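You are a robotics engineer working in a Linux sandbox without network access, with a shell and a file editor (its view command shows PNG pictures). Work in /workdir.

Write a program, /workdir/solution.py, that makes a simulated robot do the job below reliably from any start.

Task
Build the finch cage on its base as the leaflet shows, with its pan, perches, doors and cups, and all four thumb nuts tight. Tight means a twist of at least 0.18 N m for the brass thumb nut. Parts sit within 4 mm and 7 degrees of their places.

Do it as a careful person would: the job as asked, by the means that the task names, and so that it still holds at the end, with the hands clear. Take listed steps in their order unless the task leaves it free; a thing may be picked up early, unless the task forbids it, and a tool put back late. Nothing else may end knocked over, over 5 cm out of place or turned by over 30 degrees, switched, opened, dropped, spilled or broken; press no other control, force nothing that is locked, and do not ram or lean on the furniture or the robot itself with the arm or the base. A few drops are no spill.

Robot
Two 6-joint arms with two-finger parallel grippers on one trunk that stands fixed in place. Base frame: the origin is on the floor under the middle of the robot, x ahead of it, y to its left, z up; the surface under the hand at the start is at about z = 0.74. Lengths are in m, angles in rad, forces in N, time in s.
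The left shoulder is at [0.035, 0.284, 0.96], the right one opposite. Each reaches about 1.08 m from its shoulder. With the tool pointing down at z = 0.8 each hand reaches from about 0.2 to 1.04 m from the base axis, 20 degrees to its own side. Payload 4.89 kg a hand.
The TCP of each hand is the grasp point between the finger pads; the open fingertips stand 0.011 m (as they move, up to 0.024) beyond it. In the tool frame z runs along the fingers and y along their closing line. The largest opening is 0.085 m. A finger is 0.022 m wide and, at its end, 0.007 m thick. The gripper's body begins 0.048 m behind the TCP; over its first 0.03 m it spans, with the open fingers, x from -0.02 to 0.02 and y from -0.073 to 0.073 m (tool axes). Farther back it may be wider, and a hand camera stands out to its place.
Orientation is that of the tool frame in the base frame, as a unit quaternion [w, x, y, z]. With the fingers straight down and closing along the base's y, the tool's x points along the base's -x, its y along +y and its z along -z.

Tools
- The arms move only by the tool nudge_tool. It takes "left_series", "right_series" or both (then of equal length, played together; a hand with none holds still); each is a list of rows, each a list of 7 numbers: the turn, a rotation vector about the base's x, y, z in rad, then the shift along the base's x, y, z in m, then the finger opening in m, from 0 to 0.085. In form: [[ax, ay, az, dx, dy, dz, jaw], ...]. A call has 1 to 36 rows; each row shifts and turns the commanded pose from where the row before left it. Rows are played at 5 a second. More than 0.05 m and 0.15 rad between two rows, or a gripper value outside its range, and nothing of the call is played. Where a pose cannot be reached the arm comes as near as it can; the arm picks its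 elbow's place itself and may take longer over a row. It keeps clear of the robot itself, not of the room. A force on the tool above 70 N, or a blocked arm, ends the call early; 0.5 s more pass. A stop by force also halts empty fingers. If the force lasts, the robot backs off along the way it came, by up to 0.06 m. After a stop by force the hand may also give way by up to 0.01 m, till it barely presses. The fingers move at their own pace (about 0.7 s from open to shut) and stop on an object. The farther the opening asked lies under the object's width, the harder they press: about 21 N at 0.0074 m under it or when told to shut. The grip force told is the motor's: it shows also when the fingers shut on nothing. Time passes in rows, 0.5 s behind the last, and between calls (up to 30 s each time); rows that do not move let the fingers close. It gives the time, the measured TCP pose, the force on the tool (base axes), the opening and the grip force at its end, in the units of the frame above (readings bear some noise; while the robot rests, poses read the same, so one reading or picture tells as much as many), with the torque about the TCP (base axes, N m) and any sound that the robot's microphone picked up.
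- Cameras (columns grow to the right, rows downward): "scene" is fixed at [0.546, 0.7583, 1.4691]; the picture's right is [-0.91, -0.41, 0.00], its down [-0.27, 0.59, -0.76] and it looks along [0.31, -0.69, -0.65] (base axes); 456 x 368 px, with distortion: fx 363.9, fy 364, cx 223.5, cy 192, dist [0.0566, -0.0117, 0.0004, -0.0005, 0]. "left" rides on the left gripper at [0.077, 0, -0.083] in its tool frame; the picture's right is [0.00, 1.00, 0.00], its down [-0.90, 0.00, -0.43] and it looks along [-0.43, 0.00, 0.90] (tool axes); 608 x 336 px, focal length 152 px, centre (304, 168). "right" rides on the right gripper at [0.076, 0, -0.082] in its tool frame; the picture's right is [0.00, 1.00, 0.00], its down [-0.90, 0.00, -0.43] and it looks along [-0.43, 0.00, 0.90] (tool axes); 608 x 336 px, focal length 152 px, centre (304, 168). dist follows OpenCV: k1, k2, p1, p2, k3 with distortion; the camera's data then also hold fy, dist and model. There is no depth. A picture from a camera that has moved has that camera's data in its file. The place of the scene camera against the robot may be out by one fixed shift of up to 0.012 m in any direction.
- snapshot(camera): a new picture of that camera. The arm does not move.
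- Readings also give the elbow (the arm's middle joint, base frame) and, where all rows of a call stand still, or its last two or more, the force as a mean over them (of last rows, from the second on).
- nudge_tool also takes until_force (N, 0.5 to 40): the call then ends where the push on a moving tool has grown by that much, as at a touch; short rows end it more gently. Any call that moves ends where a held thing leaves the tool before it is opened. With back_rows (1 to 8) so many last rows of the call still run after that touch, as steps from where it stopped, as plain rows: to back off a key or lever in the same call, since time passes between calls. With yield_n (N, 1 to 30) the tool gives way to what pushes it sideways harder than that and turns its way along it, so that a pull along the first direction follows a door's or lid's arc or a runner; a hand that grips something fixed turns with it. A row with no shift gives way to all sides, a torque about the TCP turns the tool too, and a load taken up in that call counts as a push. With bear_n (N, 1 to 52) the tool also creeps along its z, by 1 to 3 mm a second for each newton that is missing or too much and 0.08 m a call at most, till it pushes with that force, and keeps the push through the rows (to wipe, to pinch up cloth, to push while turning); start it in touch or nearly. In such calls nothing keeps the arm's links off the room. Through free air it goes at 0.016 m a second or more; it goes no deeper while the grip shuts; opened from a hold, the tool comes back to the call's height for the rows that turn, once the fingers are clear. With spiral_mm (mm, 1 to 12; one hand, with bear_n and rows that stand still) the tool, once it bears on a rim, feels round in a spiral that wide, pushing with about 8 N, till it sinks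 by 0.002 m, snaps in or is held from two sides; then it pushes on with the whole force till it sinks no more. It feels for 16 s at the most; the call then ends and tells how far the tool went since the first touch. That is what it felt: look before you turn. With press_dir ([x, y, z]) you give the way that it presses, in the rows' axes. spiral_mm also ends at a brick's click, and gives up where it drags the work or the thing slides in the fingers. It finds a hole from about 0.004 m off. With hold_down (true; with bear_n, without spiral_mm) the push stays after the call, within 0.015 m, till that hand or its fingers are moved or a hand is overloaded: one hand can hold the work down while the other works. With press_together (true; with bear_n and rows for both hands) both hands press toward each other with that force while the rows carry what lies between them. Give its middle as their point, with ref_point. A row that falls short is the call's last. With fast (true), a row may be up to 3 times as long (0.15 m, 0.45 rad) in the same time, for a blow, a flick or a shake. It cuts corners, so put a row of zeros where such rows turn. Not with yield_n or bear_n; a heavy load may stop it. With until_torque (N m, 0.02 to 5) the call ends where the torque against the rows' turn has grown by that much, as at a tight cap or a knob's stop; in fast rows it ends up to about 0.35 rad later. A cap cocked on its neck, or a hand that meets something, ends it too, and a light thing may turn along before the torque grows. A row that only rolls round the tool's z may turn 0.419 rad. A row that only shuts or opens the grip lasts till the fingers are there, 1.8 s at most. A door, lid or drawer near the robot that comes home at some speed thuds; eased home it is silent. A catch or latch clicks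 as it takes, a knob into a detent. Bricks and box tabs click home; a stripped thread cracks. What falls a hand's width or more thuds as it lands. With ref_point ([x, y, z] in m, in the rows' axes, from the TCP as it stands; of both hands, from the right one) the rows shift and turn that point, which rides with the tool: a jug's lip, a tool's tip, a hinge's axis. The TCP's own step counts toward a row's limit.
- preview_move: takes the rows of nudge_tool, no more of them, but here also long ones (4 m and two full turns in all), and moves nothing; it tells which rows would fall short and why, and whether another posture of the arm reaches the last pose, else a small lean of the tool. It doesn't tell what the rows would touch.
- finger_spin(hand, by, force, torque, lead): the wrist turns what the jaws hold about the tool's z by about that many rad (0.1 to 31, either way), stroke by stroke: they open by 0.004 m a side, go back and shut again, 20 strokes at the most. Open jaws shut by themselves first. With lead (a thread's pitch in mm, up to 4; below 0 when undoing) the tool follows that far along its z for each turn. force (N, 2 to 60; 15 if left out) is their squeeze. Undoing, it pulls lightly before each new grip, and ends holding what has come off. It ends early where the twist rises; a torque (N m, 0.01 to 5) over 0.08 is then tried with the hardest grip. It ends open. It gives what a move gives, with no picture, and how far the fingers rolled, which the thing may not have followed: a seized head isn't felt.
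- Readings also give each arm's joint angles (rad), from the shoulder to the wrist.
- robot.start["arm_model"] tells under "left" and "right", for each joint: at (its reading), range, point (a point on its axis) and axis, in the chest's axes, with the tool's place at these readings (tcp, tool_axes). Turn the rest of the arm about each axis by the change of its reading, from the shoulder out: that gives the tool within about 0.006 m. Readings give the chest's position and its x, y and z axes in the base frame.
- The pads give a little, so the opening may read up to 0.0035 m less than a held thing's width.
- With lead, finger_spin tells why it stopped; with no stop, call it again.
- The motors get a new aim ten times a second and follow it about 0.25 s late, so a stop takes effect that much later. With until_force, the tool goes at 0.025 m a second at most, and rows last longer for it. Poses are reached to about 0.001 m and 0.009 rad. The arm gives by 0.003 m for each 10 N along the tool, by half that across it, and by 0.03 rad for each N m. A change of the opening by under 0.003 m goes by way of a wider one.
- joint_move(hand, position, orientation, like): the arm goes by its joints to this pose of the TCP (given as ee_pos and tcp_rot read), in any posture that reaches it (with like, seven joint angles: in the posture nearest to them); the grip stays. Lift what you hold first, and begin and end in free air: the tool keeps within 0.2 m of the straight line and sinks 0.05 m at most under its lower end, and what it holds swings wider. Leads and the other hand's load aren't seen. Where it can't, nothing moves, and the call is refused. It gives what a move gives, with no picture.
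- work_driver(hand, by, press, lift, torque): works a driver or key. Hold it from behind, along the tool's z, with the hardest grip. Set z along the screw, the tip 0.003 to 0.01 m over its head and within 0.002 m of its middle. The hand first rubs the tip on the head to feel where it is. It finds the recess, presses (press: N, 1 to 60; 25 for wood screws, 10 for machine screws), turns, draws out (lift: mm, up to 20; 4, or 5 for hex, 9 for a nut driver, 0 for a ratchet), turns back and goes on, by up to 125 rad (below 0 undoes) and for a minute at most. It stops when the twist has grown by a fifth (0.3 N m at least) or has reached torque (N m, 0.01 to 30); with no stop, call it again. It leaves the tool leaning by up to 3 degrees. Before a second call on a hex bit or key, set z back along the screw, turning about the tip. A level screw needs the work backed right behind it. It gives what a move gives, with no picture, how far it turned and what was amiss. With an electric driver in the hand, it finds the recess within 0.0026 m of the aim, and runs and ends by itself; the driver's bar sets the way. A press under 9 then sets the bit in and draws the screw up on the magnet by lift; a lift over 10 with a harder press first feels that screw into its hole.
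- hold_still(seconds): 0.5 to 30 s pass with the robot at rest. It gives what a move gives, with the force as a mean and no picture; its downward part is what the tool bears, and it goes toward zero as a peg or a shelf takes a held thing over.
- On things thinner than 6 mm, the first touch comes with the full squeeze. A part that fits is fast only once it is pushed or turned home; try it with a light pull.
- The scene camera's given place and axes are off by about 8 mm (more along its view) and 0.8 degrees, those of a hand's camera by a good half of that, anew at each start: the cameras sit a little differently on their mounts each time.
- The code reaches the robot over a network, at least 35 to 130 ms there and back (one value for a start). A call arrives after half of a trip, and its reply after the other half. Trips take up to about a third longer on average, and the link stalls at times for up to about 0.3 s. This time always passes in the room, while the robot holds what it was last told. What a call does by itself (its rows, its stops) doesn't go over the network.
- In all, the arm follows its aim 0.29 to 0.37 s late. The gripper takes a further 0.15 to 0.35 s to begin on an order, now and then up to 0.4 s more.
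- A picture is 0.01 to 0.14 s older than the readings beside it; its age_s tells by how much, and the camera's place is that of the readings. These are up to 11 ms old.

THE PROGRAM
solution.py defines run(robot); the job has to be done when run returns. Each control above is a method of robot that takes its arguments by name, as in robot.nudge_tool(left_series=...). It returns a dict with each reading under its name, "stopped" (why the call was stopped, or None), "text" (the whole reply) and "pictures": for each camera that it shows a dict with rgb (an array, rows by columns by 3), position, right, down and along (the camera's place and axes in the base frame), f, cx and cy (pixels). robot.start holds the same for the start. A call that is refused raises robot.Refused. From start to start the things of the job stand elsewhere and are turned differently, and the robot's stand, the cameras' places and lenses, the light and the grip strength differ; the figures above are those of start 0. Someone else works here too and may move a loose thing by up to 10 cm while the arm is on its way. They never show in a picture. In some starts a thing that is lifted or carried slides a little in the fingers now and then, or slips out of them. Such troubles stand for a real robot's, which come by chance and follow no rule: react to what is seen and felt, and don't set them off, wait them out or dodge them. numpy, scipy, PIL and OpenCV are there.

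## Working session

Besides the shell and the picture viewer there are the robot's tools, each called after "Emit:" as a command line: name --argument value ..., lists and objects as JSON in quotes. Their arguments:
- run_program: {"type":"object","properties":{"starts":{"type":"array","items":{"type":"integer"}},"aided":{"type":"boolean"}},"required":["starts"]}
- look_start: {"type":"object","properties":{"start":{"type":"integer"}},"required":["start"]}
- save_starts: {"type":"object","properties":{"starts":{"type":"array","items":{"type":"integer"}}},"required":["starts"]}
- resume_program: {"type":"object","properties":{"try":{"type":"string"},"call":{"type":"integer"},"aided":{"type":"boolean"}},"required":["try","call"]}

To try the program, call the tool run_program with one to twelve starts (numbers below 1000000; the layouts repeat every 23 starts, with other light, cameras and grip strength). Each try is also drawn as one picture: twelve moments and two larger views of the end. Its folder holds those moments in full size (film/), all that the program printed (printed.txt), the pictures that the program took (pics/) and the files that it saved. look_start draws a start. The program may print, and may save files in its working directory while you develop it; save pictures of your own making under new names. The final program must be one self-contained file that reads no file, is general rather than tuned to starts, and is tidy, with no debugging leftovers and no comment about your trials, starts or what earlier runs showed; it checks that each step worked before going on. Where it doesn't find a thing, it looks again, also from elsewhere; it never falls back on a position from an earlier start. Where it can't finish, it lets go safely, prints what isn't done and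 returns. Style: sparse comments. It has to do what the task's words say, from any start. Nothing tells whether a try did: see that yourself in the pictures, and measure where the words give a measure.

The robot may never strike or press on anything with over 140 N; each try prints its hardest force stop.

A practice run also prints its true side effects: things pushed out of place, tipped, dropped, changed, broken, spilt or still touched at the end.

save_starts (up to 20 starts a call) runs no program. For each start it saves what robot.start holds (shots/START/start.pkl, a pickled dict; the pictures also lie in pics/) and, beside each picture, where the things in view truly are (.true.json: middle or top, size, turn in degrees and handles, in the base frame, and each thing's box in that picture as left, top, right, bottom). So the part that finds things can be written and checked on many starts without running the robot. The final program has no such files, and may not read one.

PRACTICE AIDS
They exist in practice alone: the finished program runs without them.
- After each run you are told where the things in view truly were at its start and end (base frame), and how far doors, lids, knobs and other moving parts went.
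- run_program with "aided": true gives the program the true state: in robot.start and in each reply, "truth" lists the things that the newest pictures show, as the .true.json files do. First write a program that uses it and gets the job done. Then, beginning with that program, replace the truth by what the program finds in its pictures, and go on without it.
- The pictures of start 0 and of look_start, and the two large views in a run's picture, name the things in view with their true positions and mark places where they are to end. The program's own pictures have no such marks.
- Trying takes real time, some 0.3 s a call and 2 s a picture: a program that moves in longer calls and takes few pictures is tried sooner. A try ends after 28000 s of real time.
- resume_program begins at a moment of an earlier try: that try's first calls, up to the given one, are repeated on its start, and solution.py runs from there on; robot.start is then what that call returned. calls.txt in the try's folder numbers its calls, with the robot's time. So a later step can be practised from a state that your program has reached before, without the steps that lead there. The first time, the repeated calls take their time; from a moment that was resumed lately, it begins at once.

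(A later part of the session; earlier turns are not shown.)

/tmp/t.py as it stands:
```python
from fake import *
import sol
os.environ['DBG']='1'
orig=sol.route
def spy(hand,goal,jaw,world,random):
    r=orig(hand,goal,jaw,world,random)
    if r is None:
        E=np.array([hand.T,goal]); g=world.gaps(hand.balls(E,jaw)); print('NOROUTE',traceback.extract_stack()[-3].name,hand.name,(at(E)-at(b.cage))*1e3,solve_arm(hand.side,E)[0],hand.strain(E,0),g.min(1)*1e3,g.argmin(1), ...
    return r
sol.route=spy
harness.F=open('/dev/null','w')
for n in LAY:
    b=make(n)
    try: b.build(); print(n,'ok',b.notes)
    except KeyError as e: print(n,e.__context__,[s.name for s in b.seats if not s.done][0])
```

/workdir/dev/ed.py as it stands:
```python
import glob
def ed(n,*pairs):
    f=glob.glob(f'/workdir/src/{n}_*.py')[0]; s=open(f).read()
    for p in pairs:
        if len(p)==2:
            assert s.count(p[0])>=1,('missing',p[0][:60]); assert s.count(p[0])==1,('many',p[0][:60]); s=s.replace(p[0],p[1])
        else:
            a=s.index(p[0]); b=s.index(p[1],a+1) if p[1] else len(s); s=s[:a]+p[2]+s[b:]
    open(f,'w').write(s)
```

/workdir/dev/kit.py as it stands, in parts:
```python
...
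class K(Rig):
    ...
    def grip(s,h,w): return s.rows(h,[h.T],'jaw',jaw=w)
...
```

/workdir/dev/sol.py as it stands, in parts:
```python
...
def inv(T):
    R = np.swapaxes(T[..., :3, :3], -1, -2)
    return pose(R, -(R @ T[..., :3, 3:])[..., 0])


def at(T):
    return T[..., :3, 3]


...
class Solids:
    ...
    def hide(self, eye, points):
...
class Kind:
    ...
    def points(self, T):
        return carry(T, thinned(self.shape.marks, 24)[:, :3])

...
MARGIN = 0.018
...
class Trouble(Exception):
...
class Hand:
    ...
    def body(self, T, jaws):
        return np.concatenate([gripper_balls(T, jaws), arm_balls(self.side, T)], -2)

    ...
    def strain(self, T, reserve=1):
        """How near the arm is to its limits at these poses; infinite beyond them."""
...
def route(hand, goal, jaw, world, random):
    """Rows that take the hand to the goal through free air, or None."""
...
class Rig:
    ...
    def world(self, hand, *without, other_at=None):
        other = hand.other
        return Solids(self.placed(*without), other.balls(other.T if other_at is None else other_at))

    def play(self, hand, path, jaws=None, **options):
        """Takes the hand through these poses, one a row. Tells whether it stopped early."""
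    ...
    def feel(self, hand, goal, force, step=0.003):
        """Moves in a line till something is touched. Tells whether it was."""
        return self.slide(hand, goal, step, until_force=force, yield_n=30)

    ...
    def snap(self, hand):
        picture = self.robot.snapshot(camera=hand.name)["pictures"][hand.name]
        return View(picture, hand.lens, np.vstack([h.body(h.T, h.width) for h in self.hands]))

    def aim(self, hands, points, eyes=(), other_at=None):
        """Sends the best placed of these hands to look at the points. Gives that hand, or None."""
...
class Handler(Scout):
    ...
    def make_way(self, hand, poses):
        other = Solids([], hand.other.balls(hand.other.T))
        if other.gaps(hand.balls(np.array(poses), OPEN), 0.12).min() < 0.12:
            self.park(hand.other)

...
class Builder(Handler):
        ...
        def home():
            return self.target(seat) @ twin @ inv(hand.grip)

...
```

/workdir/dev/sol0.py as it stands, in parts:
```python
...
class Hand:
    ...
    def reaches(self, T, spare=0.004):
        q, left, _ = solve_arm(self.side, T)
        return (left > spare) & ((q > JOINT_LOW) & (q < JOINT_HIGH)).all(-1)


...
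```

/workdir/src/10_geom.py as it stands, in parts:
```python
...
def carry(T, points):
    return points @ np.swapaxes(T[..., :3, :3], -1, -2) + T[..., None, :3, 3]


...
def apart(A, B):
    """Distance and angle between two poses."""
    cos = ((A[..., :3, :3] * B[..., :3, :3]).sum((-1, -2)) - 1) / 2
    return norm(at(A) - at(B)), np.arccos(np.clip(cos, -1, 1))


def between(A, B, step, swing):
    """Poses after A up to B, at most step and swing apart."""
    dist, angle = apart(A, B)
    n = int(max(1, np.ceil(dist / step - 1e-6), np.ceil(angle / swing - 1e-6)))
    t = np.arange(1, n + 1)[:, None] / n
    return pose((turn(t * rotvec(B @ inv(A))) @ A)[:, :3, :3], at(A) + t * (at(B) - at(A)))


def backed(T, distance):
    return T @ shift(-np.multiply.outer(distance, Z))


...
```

```bash
cd /workdir/dev; python3 - <<'E'
from ed import ed
ed(50,("    def go(self","    def feel(",'''    def travel(self, hand, goal, jaw=None):
        """Moves through free air if there is a way, with the narrower of the two openings meanwhile."""
        jaw = hand.jaw if jaw is None else jaw
        rows = route(hand, goal, hand.width if hand.held else min(jaw, hand.jaw), self.world(hand), self.random)
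        if rows is None:
            return False
        jaws = [min(jaw, hand.jaw)] * len(rows)
        if jaw < hand.jaw:
            rows, jaws = [hand.T, *rows], [jaw, *jaws]
        elif jaw > hand.jaw:
            rows, jaws = [*rows, rows[-1]], [*jaws, jaw]
        stopped = self.play(hand, rows, jaws)
        dist, angle = apart(hand.T, goal)
        if stopped or dist > 0.01 or angle > 0.06:
            raise Trouble(f"the {hand.name} hand was held up on its way")
        return True

    def go(self, hand, goal, jaw=None):
        if not self.travel(hand, goal, jaw):
            if hand.other.held or not (self.travel(hand.other, hand.other.rest) and self.travel(hand, goal, jaw)):
                raise Trouble(f"the {hand.name} hand has no free way")

    def park(self, hand):
        if apart(hand.T, hand.rest)[0] > 0.012:
            self.go(hand, hand.rest)

    def slide(self, hand, goal, step=0.02, **options):
        """Moves in a line, as far as the arm reaches."""
        path = between(hand.T, goal, step, 0.08)
        return self.play(hand, path[:max(1, np.cumprod(np.isfinite(hand.strain(path, 0))).sum())], **options)

'''),
("    def aim(self","def feels_like",'''    def aim(self, hand, points, eyes=(), other_at=None):
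        """Sends the hand to look at the points. Tells whether it found a place to do so."""
        ways = viewpoints(hand, points, eyes, self.world(hand, other_at=other_at))
        return any(self.travel(hand, tool) for _, tool in ways[:6:2])

    def look(self, points, count):
        side = np.sign(carry(inv(self.cage), points)[:, 1].mean() + self.cage[1, 3] / 2 + 1e-6)
        views = []
        for hand in sorted(self.hands, key=lambda hand: hand.side != side):
            if len(views) < count:
                self.park(hand.other)
            while len(views) < count and self.aim(hand, points, [at(view.T) for view in views]):
                views.append(self.snap(hand))
        return views


'''),
("def viewpoint(hand, points, eyes, world):\n    \"\"\"The worth and the pose of the best look at these points that adds to the looks from eyes.\"\"\"","def viewpoints(hand, points, eyes, world):\n    \"\"\"The worth and the tool pose of looks at these points that add to the looks from eyes, best first.\"\"\""),
("    best = 0, None\n","class Rig",'''    ways = []
    for batch in np.array_split(np.argsort(-worth), 24):
        if worth[batch[0]] > max([way[0] for way in ways], default=0):
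            gaps = [world.gaps(hand.body(tools[batch], jaw)).min(1) for jaw in (0, hand.width)]
            for k in batch[np.minimum(*gaps) > MARGIN + 0.002]:
                ways.append((worth[k] * (1 - world.hide(places[k], points).mean()) ** 2, tools[k]))
    return sorted([way for way in ways if way[0] > 0], key=lambda way: -way[0])


'''))
ed(60,("self.aim([hand.other], hand","self.aim(hand.other, hand"))
ed(70,("        self.make_way(hand, [backed(part.T @ twin @ grip[\"tool\"], distance) for distance in (0, 0.05, 0.1)])\n","        self.park(hand.other)\n"),
("    def make_way","    def hand_over",""))
ed(80,("        self.make_way(hand, [hover @ home()])\n","        self.park(hand.other)\n"),("        self.make_way(hand, sweep)\n","        self.park(hand.other)\n"))
E
( (echo "LAY=(7,9,13,14,18)"; cat /tmp/t.py) | python3 - > /tmp/f1.txt &) ; (echo "LAY=(1,5,4,17,21,22)"; cat /tmp/t.py) | python3 -; sleep 3; cat /tmp/f1.txt
```

```text
NOROUTE <genexpr> right [[-117.31   99.9   166.86]
 [   0.13 -224.97  118.14]] [[ 0.75  1.07  1.05  3.03  2.2   0.43]
 [ 0.37  0.99  1.3   3.09  2.25 -0.56]] [0.09 0.08] [18.86 23.75] [ 0 25] [-240.61  279.76  309.33]
NOROUTE <genexpr> right [[-117.31   99.9   166.86]
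 [ -51.19 -328.52  109.82]] [[0.75 1.07 1.05 3.03 2.2  0.43]
 [0.2  0.99 1.69 3.9  1.99 1.23]] [0.09 0.06] [18.86 24.36] [ 0 10] [-240.61  279.76  309.33]
NOROUTE <genexpr> right [[-117.31   99.9   166.86]
 [ -73.33 -320.46  139.14]] [[0.75 1.07 1.05 3.03 2.2  0.43]
 [0.2  0.76 1.8  3.5  1.92 1.36]] [0.09 0.05] [18.86 30.  ] [0 0] [-240.61  279.76  309.33]
NOROUTE go right [[-117.31   99.9   166.86]
 [-240.61 -480.24  309.33]] [[ 0.75  1.07  1.05  3.03  2.2   0.43]
 [-0.19  0.02  1.85  2.13  1.52 -0.19]] [0.09 0.05] [18.86 30.  ] [0 0] [-240.61  279.76  309.33]
NOROUTE go right [[-117.31   99.9   166.86]
 [-240.61 -480.24  309.33]] [[ 0.75  1.07  1.05  3.03  2.2   0.43]
 [-0.19  0.02  1.85  2.13  1.52 -0.19]] [0.09 0.05] [18.86 30.  ] [0 0] [-240.61  279.76  309.33]
1 the right hand has no free way front right post
NOROUTE go left [[  -7.13  172.64   63.88]
 [-184.21    9.33  135.41]] [[-0.02  1.2   0.55  1.33  1.01  0.88]
 [ 0.11  0.71  1.65  2.39  0.52  1.09]] [0.2  0.13] [15.74 30.  ] [47  0] [-240.87 -378.9   309.2 ]
5 ok ['HO:door', 'HO:door']
4 ok ['HO:end', 'HO:door', 'HO:door']
17 no hand can get at the thumb nut front right thumb nut
NOROUTE <genexpr> right [[-117.27   99.93  166.87]
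 [ -38.73 -332.79  118.63]] [[0.75 1.07 1.05 3.03 2.2  0.43]
 [0.17 0.84 1.7  3.49 1.89 1.34]] [0.09 0.05] [18.86 22.65] [15 10] [-240.11  280.39  308.83]
NOROUTE <genexpr> right [[-117.27   99.93  166.87]
 [   0.55 -350.03  118.63]] [[ 0.75  1.07  1.05  3.03  2.2   0.43]
 [-0.09  0.85  1.66  3.42  1.1   0.78]] [0.09 0.06] [18.86 23.51] [15 10] [-240.11  280.39  308.83]
NOROUTE <genexpr> right [[-117.27   99.93  166.87]
 [ -72.91 -320.35  139.63]] [[0.75 1.07 1.05 3.03 2.2  0.43]
 [0.2  0.76 1.8  3.5  1.92 1.36]] [0.09 0.05] [18.86 30.  ] [15  0] [-240.11  280.39  308.83]
NOROUTE go right [[-117.27   99.93  166.87]
 [-240.11 -479.61  308.83]] [[ 0.75  1.07  1.05  3.03  2.2   0.43]
 [-0.19  0.02  1.85  2.13  1.52 -0.19]] [0.09 0.05] [18.86 30.  ] [15  0] [-240.11  280.39  308.83]
NOROUTE go right [[-117.27   99.93  166.87]
 [-240.11 -479.61  308.83]] [[ 0.75  1.07  1.05  3.03  2.2   0.43]
 [-0.19  0.02  1.85  2.13  1.52 -0.19]] [0.09 0.05] [18.86 30.  ] [15  0] [-240.11  280.39  308.83]
21 the right hand has no free way front right post
22 no hand can get at the blue cup blue cup
7 ok ['HO:door', 'HO:door']
NOROUTE <genexpr> right [[-117.37   99.87  166.84]
 [   0.59 -224.61  118.4 ]] [[ 0.75  1.07  1.06  3.03  2.2   0.43]
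 [ 0.37  0.99  1.3   3.08  2.25 -0.56]] [0.09 0.08] [18.87 23.63] [ 0 25] [-240.03  280.21  308.63]
NOROUTE <genexpr> right [[-117.37   99.87  166.84]
 [ -38.69 -241.85  118.4 ]] [[ 0.75  1.07  1.06  3.03  2.2   0.43]
 [ 0.17  0.85  1.69  3.53  1.53 -1.14]] [0.09 0.05] [18.87 22.78] [ 0 25] [-240.03  280.21  308.63]
NOROUTE <genexpr> right [[-117.37   99.87  166.84]
 [ -50.73 -328.16  110.08]] [[0.75 1.07 1.06 3.03 2.2  0.43]
 [0.2  0.99 1.69 3.89 1.99 1.23]] [0.09 0.06] [18.87 24.27] [ 0 10] [-240.03  280.21  308.63]
NOROUTE go right [[-117.37   99.87  166.84]
 [-240.03 -479.79  308.63]] [[ 0.75  1.07  1.06  3.03  2.2   0.43]
 [-0.19  0.02  1.85  2.13  1.52 -0.19]] [0.09 0.05] [18.87 30.  ] [0 0] [-240.03  280.21  308.63]
NOROUTE go right [[-117.37   99.87  166.84]
 [-240.03 -479.79  308.63]] [[ 0.75  1.07  1.06  3.03  2.2   0.43]
 [-0.19  0.02  1.85  2.13  1.52 -0.19]] [0.09 0.05] [18.87 30.  ] [0 0] [-240.03  280.21  308.63]
9 the right hand has no free way front right post
13 ok ['HO:door', 'HO:door']
NOROUTE <genexpr> right [[-117.36   99.88  166.84]
 [   0.91 -349.71  118.02]] [[ 0.75  1.07  1.06  3.03  2.2   0.43]
 [-0.09  0.85  1.66  3.42  1.1   0.78]] [0.09 0.06] [18.87 23.75] [15 10] [-240.11  280.59  309.03]
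NOROUTE <genexpr> right [[-117.36   99.88  166.84]
 [  14.57 -229.52  122.74]] [[ 0.75  1.07  1.06  3.03  2.2   0.43]
 [ 0.33  0.93  1.21  2.68  2.09 -0.48]] [0.09 0.07] [18.87 22.7 ] [15 47] [-240.11  280.59  309.03]
NOROUTE <genexpr> right [[-117.36   99.88  166.84]
 [ -50.41 -328.09  109.7 ]] [[0.75 1.07 1.06 3.03 2.2  0.43]
 [0.2  0.99 1.69 3.9  1.99 1.23]] [0.09 0.06] [18.87 24.08] [15 10] [-240.11  280.59  309.03]
NOROUTE go right [[-117.36   99.88  166.84]
 [-240.11 -479.41  309.03]] [[ 0.75  1.07  1.06  3.03  2.2   0.43]
 [-0.19  0.02  1.85  2.13  1.52 -0.19]] [0.09 0.05] [18.87 30.  ] [15  0] [-240.11  280.59  309.03]
NOROUTE go right [[-117.36   99.88  166.84]
 [-240.11 -479.41  309.03]] [[ 0.75  1.07  1.06  3.03  2.2   0.43]
 [-0.19  0.02  1.85  2.13  1.52 -0.19]] [0.09 0.05] [18.87 30.  ] [15  0] [-240.11  280.59  309.03]
14 the right hand has no free way front right post
NOROUTE <genexpr> right [[-117.46   99.75  166.85]
 [   1.2  -349.49  118.77]] [[ 0.75  1.07  1.06  3.03  2.2   0.43]
 [-0.09  0.85  1.66  3.42  1.11  0.78]] [0.09 0.06] [18.86 23.5 ] [ 0 10] [-239.35  280.28  309.43]
NOROUTE <genexpr> right [[-117.46   99.75  166.85]
 [ -38.08 -241.56  118.77]] [[ 0.75  1.07  1.06  3.03  2.2   0.43]
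 [ 0.17  0.85  1.69  3.53  1.53 -1.14]] [0.09 0.05] [18.86 22.6 ] [ 0 25] [-239.35  280.28  309.43]
NOROUTE <genexpr> right [[-117.46   99.75  166.85]
 [ -72.26 -319.82  139.77]] [[0.75 1.07 1.06 3.03 2.2  0.43]
 [0.2  0.76 1.8  3.5  1.92 1.36]] [0.09 0.05] [18.86 30.  ] [0 0] [-239.35  280.28  309.43]
NOROUTE go right [[-117.46   99.75  166.85]
 [-239.35 -479.72  309.43]] [[ 0.75  1.07  1.06  3.03  2.2   0.43]
 [-0.19  0.02  1.85  2.13  1.52 -0.19]] [0.09 0.05] [18.86 30.  ] [0 0] [-239.35  280.28  309.43]
NOROUTE go right [[-117.46   99.75  166.85]
 [-239.35 -479.72  309.43]] [[ 0.75  1.07  1.06  3.03  2.2   0.43]
 [-0.19  0.02  1.85  2.13  1.52 -0.19]] [0.09 0.05] [18.86 30.  ] [0 0] [-239.35  280.28  309.43]
18 the right hand has no free way front right post
```

```bash
cd /workdir && wc -l src/*.py dev/*.py && ls runs dev/layouts
```

```text
   206 src/10_geom.py
   143 src/20_shape.py
   285 src/30_vision.py
   195 src/40_parts.py
    84 src/41_grips.py
   115 src/42_kinds.py
   165 src/45_find.py
   260 src/50_rig.py
   137 src/60_scout.py
   194 src/70_handle.py
   192 src/80_build.py
    19 dev/alltruth.py
    30 dev/ba.py
     9 dev/build.py
     9 dev/ed.py
    76 dev/fake.py
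    42 dev/fitfix.py
    30 dev/fitp.py
    58 dev/fitp2.py
    63 dev/harness.py
    39 dev/kit.py
    30 dev/meas.py
     9 dev/mont.py
    63 dev/off.py
  1976 dev/sol.py
   816 dev/sol0.py
    20 dev/stock.py
    10 dev/tfind.py
     6 dev/up.py
    10 dev/vis.py
    65 dev/x_base.py
    40 dev/x_poses.py
  5396 total
dev/layouts:
0.pkl
1.pkl
13.pkl
14.pkl
17.pkl
18.pkl
21.pkl
22.pkl
3.pkl
4.pkl
5.pkl
7.pkl
9.pkl

runs:
002_start1
004_start2
005_start2
006_start0
006_start13
006_start3
006_start9
007_start1
007_start13
007_start14
007_start17
007_start18
007_start21
007_start22
007_start3
007_start4
007_start5
007_start7
007_start9
008_start1
008_start4
009_start18
010_start2
011_start2
012_start2
013_start2
014_start2
015_start23
```

```bash
cd /workdir && cat src/10_geom.py src/20_shape.py
```

```text
"""Builds the finch cage in the leaflet's order: pan, posts, back and front, ends,
perches, doors, roof, thumb nuts, cups.

Poses are 4x4 matrices in metres; the parts' shapes are written in millimetres.
"""
import functools
import itertools

import cv2
import numpy as np
from scipy.sparse.csgraph import dijkstra
from scipy.spatial.distance import cdist
from scipy.spatial.transform import Rotation

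MM = 0.001
DEG = np.pi / 180
MM_DEG = np.repeat([MM, DEG], 3)
X, Y, Z = np.eye(3)
SIDES = {"left": 1, "right": -1}


# ---------------------------------------------------------------- poses

def unit(v):
    v = np.asarray(v, float)
    return v / (np.linalg.norm(v, axis=-1, keepdims=True) + 1e-12)


def norm(v):
    return np.linalg.norm(v, axis=-1)


def pose(R=None, p=(0, 0, 0)):
    R, p = np.eye(3) if R is None else np.asarray(R), np.asarray(p, float)
    T = np.zeros(np.broadcast_shapes(R.shape[:-2], p.shape[:-1]) + (4, 4))
    T[..., :3, :3], T[..., :3, 3], T[..., 3, 3] = R, p, 1
    return T


def shift(p):
    return pose(None, p)


def mm(x, y, z):
    return shift(np.array([x, y, z]) * MM)


def turn(v):
    return pose(Rotation.from_rotvec(v).as_matrix())


def rot(axis, degrees):
    return turn(np.multiply.outer(np.asarray(degrees) * DEG, axis))


def twist(x):
    x = np.asarray(x, float)
    return pose(Rotation.from_rotvec(x[..., 3:]).as_matrix(), x[..., :3])


def rotvec(T):
    return Rotation.from_matrix(T[..., :3, :3]).as_rotvec()


def inv(T):
    R = np.swapaxes(T[..., :3, :3], -1, -2)
    return pose(R, -(R @ T[..., :3, 3:])[..., 0])


def at(T):
    return T[..., :3, 3]


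def carry(T, points):
    return points @ np.swapaxes(T[..., :3, :3], -1, -2) + T[..., None, :3, 3]


def about(point, T):
    return shift(point) @ T @ shift(-np.asarray(point))


def mirrored(T, side):
    flip = np.array([1.0, side, 1, 1])
    return T * flip * flip[:, None]


def apart(A, B):
    """Distance and angle between two poses."""
    cos = ((A[..., :3, :3] * B[..., :3, :3]).sum((-1, -2)) - 1) / 2
    return norm(at(A) - at(B)), np.arccos(np.clip(cos, -1, 1))


def between(A, B, step, swing):
    """Poses after A up to B, at most step and swing apart."""
    dist, angle = apart(A, B)
    n = int(max(1, np.ceil(dist / step - 1e-6), np.ceil(angle / swing - 1e-6)))
    t = np.arange(1, n + 1)[:, None] / n
    return pose((turn(t * rotvec(B @ inv(A))) @ A)[:, :3, :3], at(A) + t * (at(B) - at(A)))


def backed(T, distance):
    return T @ shift(-np.multiply.outer(distance, Z))


def tool_axes(along, closing):
    """Tool orientation with the fingers along one direction, closing near the other."""
    z = unit(along)
    x = unit(np.cross(closing, z))
    return np.stack(np.broadcast_arrays(x, np.cross(z, x), z), -1)


DOWN = pose(np.diag([-1.0, 1, -1]))


def leaning(lean, heading=0, roll=0):
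    """Tool orientation: fingers down, tipped forward by lean, then headed about the vertical."""
    return rot(Z, heading) @ rot(Y, -np.asarray(lean)) @ rot(Z, roll) @ DOWN


def grid(*axes):
    return np.array(list(itertools.product(*axes)), float)


# ---------------------------------------------------------------- the robot's body

SHOULDER = np.array([0.06, 0.42, 0.96])
UPPER_ARM, FOREARM, WRIST_SIDE, WRIST_OUT, WRIST_TO_TCP = 0.425, 0.392, 0.134, 0.1, 0.242
JOINT_LOW = np.array([-2.9, -1.6, 0.0, -1.12, 0.22, -3.045])
JOINT_HIGH = np.array([2.9, 1.9, 2.8, 4.7, 2.92, 3.045])
CAMERA = pose(np.array([[0, 1, 0], [-0.9025, 0, -0.4307], [-0.4307, 0, 0.9025]]).T, (0.077, 0, -0.083))


def solve_arm(side, T):
    """Elbow-up joint angles, spare reach, and the elbow and wrist points for tool poses T."""
    flip = np.array([1.0, side, 1])
    R = T[..., :3, :3] * flip * flip[:, None]
    wrist = at(T) * flip - SHOULDER - WRIST_TO_TCP * R[..., 2]
    span = np.maximum(np.hypot(wrist[..., 0], wrist[..., 1]), WRIST_SIDE)
    pan = np.arctan2(wrist[..., 1], wrist[..., 0]) + np.arcsin(WRIST_SIDE / span)
    out = np.stack([np.cos(pan), np.sin(pan), 0 * pan], -1)
    across = np.cross(Z, out)
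    B = np.stack([out, across, np.broadcast_to(Z, out.shape)], -2) @ R @ DOWN[:3, :3]
    pitch = np.arctan2(B[..., 0, 2], B[..., 2, 2])
    inner = wrist + WRIST_SIDE * across - WRIST_OUT * (
        np.cos(pitch)[..., None] * out - np.sin(pitch)[..., None] * Z)
    dist = norm(inner)
    bend = np.arccos(np.clip((dist**2 - UPPER_ARM**2 - FOREARM**2) / (2 * UPPER_ARM * FOREARM), -1, 1))
    lift = np.arctan2((inner * out).sum(-1), inner[..., 2]) - np.arctan2(
        FOREARM * np.sin(bend), UPPER_ARM + FOREARM * np.cos(bend))
    elbow = UPPER_ARM * (np.sin(lift)[..., None] * out + np.cos(lift)[..., None] * Z)
    q = np.stack([-pan, lift, bend, lift + bend - pitch, np.arccos(np.clip(B[..., 1, 2], -1, 1)),
                  np.arctan2(B[..., 1, 0], B[..., 1, 1])], -1)
    points = np.stack([elbow, inner, inner - WRIST_SIDE * across, wrist], -2)
    return q, UPPER_ARM + FOREARM - dist, (points + SHOULDER) * flip


def tool_pose(side, q):
    pan, lift, bend, nod, swing, roll = np.moveaxis(q, -1, 0) / DEG
    T = (shift(SHOULDER) @ rot(Z, -pan) @ rot(Y, lift) @ shift(UPPER_ARM * Z) @ rot(Y, bend) @ shift(FOREARM * Z)
         @ rot(Y, -nod) @ shift((WRIST_OUT, -WRIST_SIDE, 0)) @ rot(X, swing - 90) @ shift(-WRIST_TO_TCP * Z)
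         @ rot(Z, roll) @ DOWN)
    return mirrored(T, side)


def fingertip(jaw):
    """How far the fingertips stand beyond the TCP."""
    return np.sqrt(0.057**2 - (jaw / 2 - 0.0054) ** 2) - 0.0325


@functools.cache
def hand_balls(jaw):
    """The gripper and its camera as balls (x, y, z, radius) in the tool frame; pads first."""
    h, tip = jaw / 2 / MM, fingertip(jaw) / MM
    pads = [(x, s * (h + 3.8), tip - z, 3.8) for s in (1, -1) for x in (-7.8, 0, 7.8)
            for z in (3.2, 10, 17, 24, 31)]
    crank = np.array([55 + h / 6, -63 - h * 0.56])
    knuckle = np.array([h + 25.5, tip - 51])
    links = [(x, h + 8, tip - 42, 8) for x in (-11, 0, 11)]
    links += [(x, h + 17, tip - 46, 7.5) for x in (-6, 6)]
    links += [(x, *(knuckle + t * (crank - knuckle)), 8) for x in (-6, 6) for t in (0, 0.33, 0.66, 1)]
    links += [(x, (h + 21) / 2, (tip - 122) / 2, 10) for x in (-10, 10)]
    links += [(x, -y, z, r) for x, y, z, r in links]
    body = [(0, 20, -88, 31), (0, -20, -88, 31), (0, 0, -112, 43), (0, 0, -145, 43), (0, 0, -180, 44),
            (0, 0, -215, 46), (0, 0, -255, 50), (54, 0, -111, 13), (80, 0, -98.5, 22)]
    return np.array(pads + links + body) * MM


PAD_BALLS = 30
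ARM_MIX = np.array([[1 - t, t, 0, 0] for t in np.linspace(0, 1, 8)]
                   + [[0, 1.2, -0.2, 0], [0, 0.5, 0.5, 0], [0, 0, 1.15, -0.15], [0, 0, 0.55, 0.45]])
ARM_RADII = np.array([0.07, 0.055] + [0.048] * 5 + [0.05] * 5)


def moved_balls(T, balls):
    centres = carry(T, balls[..., :3])
    return np.concatenate([centres, np.broadcast_to(balls[..., 3:], centres.shape[:-1] + (1,))], -1)


def gripper_balls(T, jaws):
    sizes, index = np.unique(np.round(jaws, 4), return_inverse=True)
    return moved_balls(T, np.array([hand_balls(jaw) for jaw in sizes])[index.reshape(np.shape(jaws))])


def arm_balls(side, T):
    centres = ARM_MIX @ solve_arm(side, T)[2]
    return np.concatenate([centres, np.broadcast_to(ARM_RADII[:, None], centres.shape[:-1] + (1,))], -1)


# ---------------------------------------------------------------- shapes

EDGE, WIRE, FLANK = 0, 1, 2


class Shape:
    """Marks that a camera can see (edges, wires, flanks of round bars) and solid boxes."""

    def __init__(self, spacing=6):
        self.spacing = spacing
        self.marks = np.zeros((0, 16))  # point, direction, two face normals, kind, radius, weight, group
        self.boxes = np.zeros((0, 7))  # middle, half sizes, opaque
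        self.spots = np.zeros((0, 3))  # points that show the part's colour
        self.group = 0

    def add(self, points, along, n1, n2, kind, radius, weight):
        rest = [np.broadcast_to(v, points.shape) for v in (along, n1, n2)]
        tail = np.broadcast_to([kind, radius * MM, weight, self.group], (len(points), 4))
        self.marks = np.vstack([self.marks, np.hstack([points * MM, *rest, tail])])

    def line(self, a, b, n1=0, n2=0, kind=EDGE, radius=0, weight=1, count=None):
        a, b = np.array(a, float), np.array(b, float)
        n = count or max(2, int(round(norm(b - a) / self.spacing)))
        self.add(a + (np.arange(n)[:, None] + 0.5) / n * (b - a), unit(b - a), n1, n2, kind, radius, weight)

    def wire(self, *path, radius, weight=1, count=None):
        for a, b in zip(path, path[1:]):
            self.line(a, b, kind=WIRE, radius=radius, weight=weight, count=count)

    def bar(self, a, b, radius, weight=1):
        for s in (1, -1):
            self.line(a, b, kind=FLANK, radius=s * radius, weight=weight)

    def circle(self, middle, radius, face=Z, wall=1, wire=0, weight=1, count=24):
        """A round rim between a flat face and a wall facing out (1) or in (-1), or a wire ring."""
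        u = unit(np.cross(face, X if abs(face[0]) < 0.9 else Y))
        angle = (np.arange(count)[:, None] + 0.5) * 2 * np.pi / count
        out = np.cos(angle) * u + np.sin(angle) * np.cross(face, u)
        normals = (0, 0) if wire else (face, out if wall > 0 else face)
        self.add(middle + radius * out, np.cross(face, out), *normals, WIRE if wire else EDGE, wire, weight)

    def outline(self, xs, ys, zs, weight=1):
        """The twelve edges of a box."""
        spans = np.sort(np.array([xs, ys, zs], float))
        for k, i, j in itertools.product(range(3), (0, 1), (0, 1)):
            u, v = (k + 1) % 3, (k + 2) % 3
            ends = np.zeros((2, 3))
            ends[:, k], ends[:, u], ends[:, v] = spans[k], spans[u, i], spans[v, j]
            self.line(*ends, np.eye(3)[u] * (2 * i - 1), np.eye(3)[v] * (2 * j - 1), weight=weight)

    def rim(self, hx, hy, z, trim=0, weight=1):
        """A level rectangle of edges, seen from above."""
        for s in (1, -1):
            self.line((s * hx, trim - hy, z), (s * hx, hy - trim, z), Z, Z, weight=weight)
            self.line((trim - hx, s * hy, z), (hx - trim, s * hy, z), Z, Z, weight=weight)

    def solid(self, xs, ys, zs, opaque=True):
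        spans = np.array([xs, ys, zs], float) * MM
        self.boxes = np.vstack([self.boxes, [*spans.mean(1), *np.ptp(spans, axis=1) / 2, opaque]])

    def block(self, xs, ys, zs, weight=1):
        self.outline(xs, ys, zs, weight)
        self.solid(xs, ys, zs)

    def paint(self, radius, z, count=10):
        self.spots = np.vstack([self.spots, at(rot(Z, np.arange(count) * 360 / count) @ mm(radius, 0, z))])

    def only(self, group):
        part = Shape()
        part.marks, part.boxes = self.marks[self.marks[:, 15] == group], self.boxes
        return part

    def balls(self, step=0.016):
        """Small balls over the boxes' surfaces, for a part that moves."""
        points = []
        for box in self.boxes:
            half = np.maximum(box[3:6] - 0.0015, 0)
            cells = grid(*(np.linspace(-h, h, int(np.ceil(2 * h / step)) + 1) for h in half))
            points.append(box[:3] + cells[(abs(cells) >= half - 1e-9).any(1)])
        points = np.vstack(points)
        return np.c_[points, np.full(len(points), 0.0015)]


def both(v):
    return -v, v


def thinned(marks, count):
    return marks[np.unique(np.linspace(0, len(marks) - 1, count).astype(int))]


class Solids:
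    """Boxes at poses and loose balls, for clearance and sight lines."""

    def __init__(self, placed, balls=()):
        self.balls = np.reshape(balls, (-1, 4))
        placed = [(boxes, T) for boxes, T in placed if len(boxes)]
        self.frames = np.concatenate([T @ shift(b[:, :3]) for b, T in placed] + [np.zeros((0, 4, 4))])
        boxes = np.vstack([b for b, _ in placed] + [np.zeros((0, 7))])
        self.half, self.opaque = boxes[:, 3:6], boxes[:, 6] > 0
        self.back = inv(self.frames)
        self.extent = (abs(self.frames[:, :3, :3]) @ self.half[:, :, None])[..., 0]

    def gaps(self, balls, limit=0.03):
        """Each ball's distance to the nearest solid, counted up to limit."""
        flat = balls.reshape(-1, 4)
        gaps = np.full(len(flat), limit)
        low = np.ascontiguousarray((flat[:, :3] - flat[:, 3:] - limit).T)
        high = np.ascontiguousarray((flat[:, :3] + flat[:, 3:] + limit).T)
        starts, ends = at(self.frames) - self.extent, at(self.frames) + self.extent
        for k in np.flatnonzero((starts < high.max(1)).all(1) & (ends > low.min(1)).all(1)):
            near = np.flatnonzero((low[2] < ends[k, 2]) & (low[1] < ends[k, 1]) & (high[1] > starts[k, 1]))
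            near = near[(low[0, near] < ends[k, 0]) & (high[0, near] > starts[k, 0])]
            if len(near):
                over = abs(carry(self.back[k], flat[near, :3])) - self.half[k]
                dist = norm(np.maximum(over, 0)) + np.minimum(over.max(1), 0)
                gaps[near] = np.minimum(gaps[near], dist - flat[near, 3])
        for k in range(0, len(self.balls), 15):
            group = self.balls[k:k + 15]
            start, end = (group[:, :3] - group[:, 3:]).min(0), (group[:, :3] + group[:, 3:]).max(0)
            near = np.flatnonzero(((low < end[:, None]) & (high > start[:, None])).all(0))
            dist = (cdist(flat[near, :3], group[:, :3]) - group[:, 3]).min(1)
            gaps[near] = np.minimum(gaps[near], dist - flat[near, 3])
        return gaps.reshape(balls.shape[:-1])

    def hide(self, eye, points):
        back, half = self.back[self.opaque], self.half[self.opaque, None] - 0.0004
        start = carry(back, eye[None])
        way = carry(back, points) - start + 1e-12
        a, b = (-half - start) / way, (half - start) / way
        enter, leave = np.minimum(a, b).max(-1), np.maximum(a, b).min(-1)
        hidden = ((enter < leave) & (leave > 0) & (enter < 1 - 0.002 / norm(points - eye))).any(0)
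        return hidden | behind_balls(eye, points, self.balls)


def behind_balls(eye, points, balls):
    balls = balls[norm(balls[:, :3] - eye) > balls[:, 3] + 0.01]
    to_ball, sight = balls[:, :3] - eye, points - eye
    depth = unit(sight) @ to_ball.T
    near_line = (to_ball**2).sum(1) - depth**2 < (balls[:, 3] + 0.001) ** 2
    return (near_line & (depth > 0.012) & (depth < norm(sight)[:, None] + 0.002)).any(1)
```

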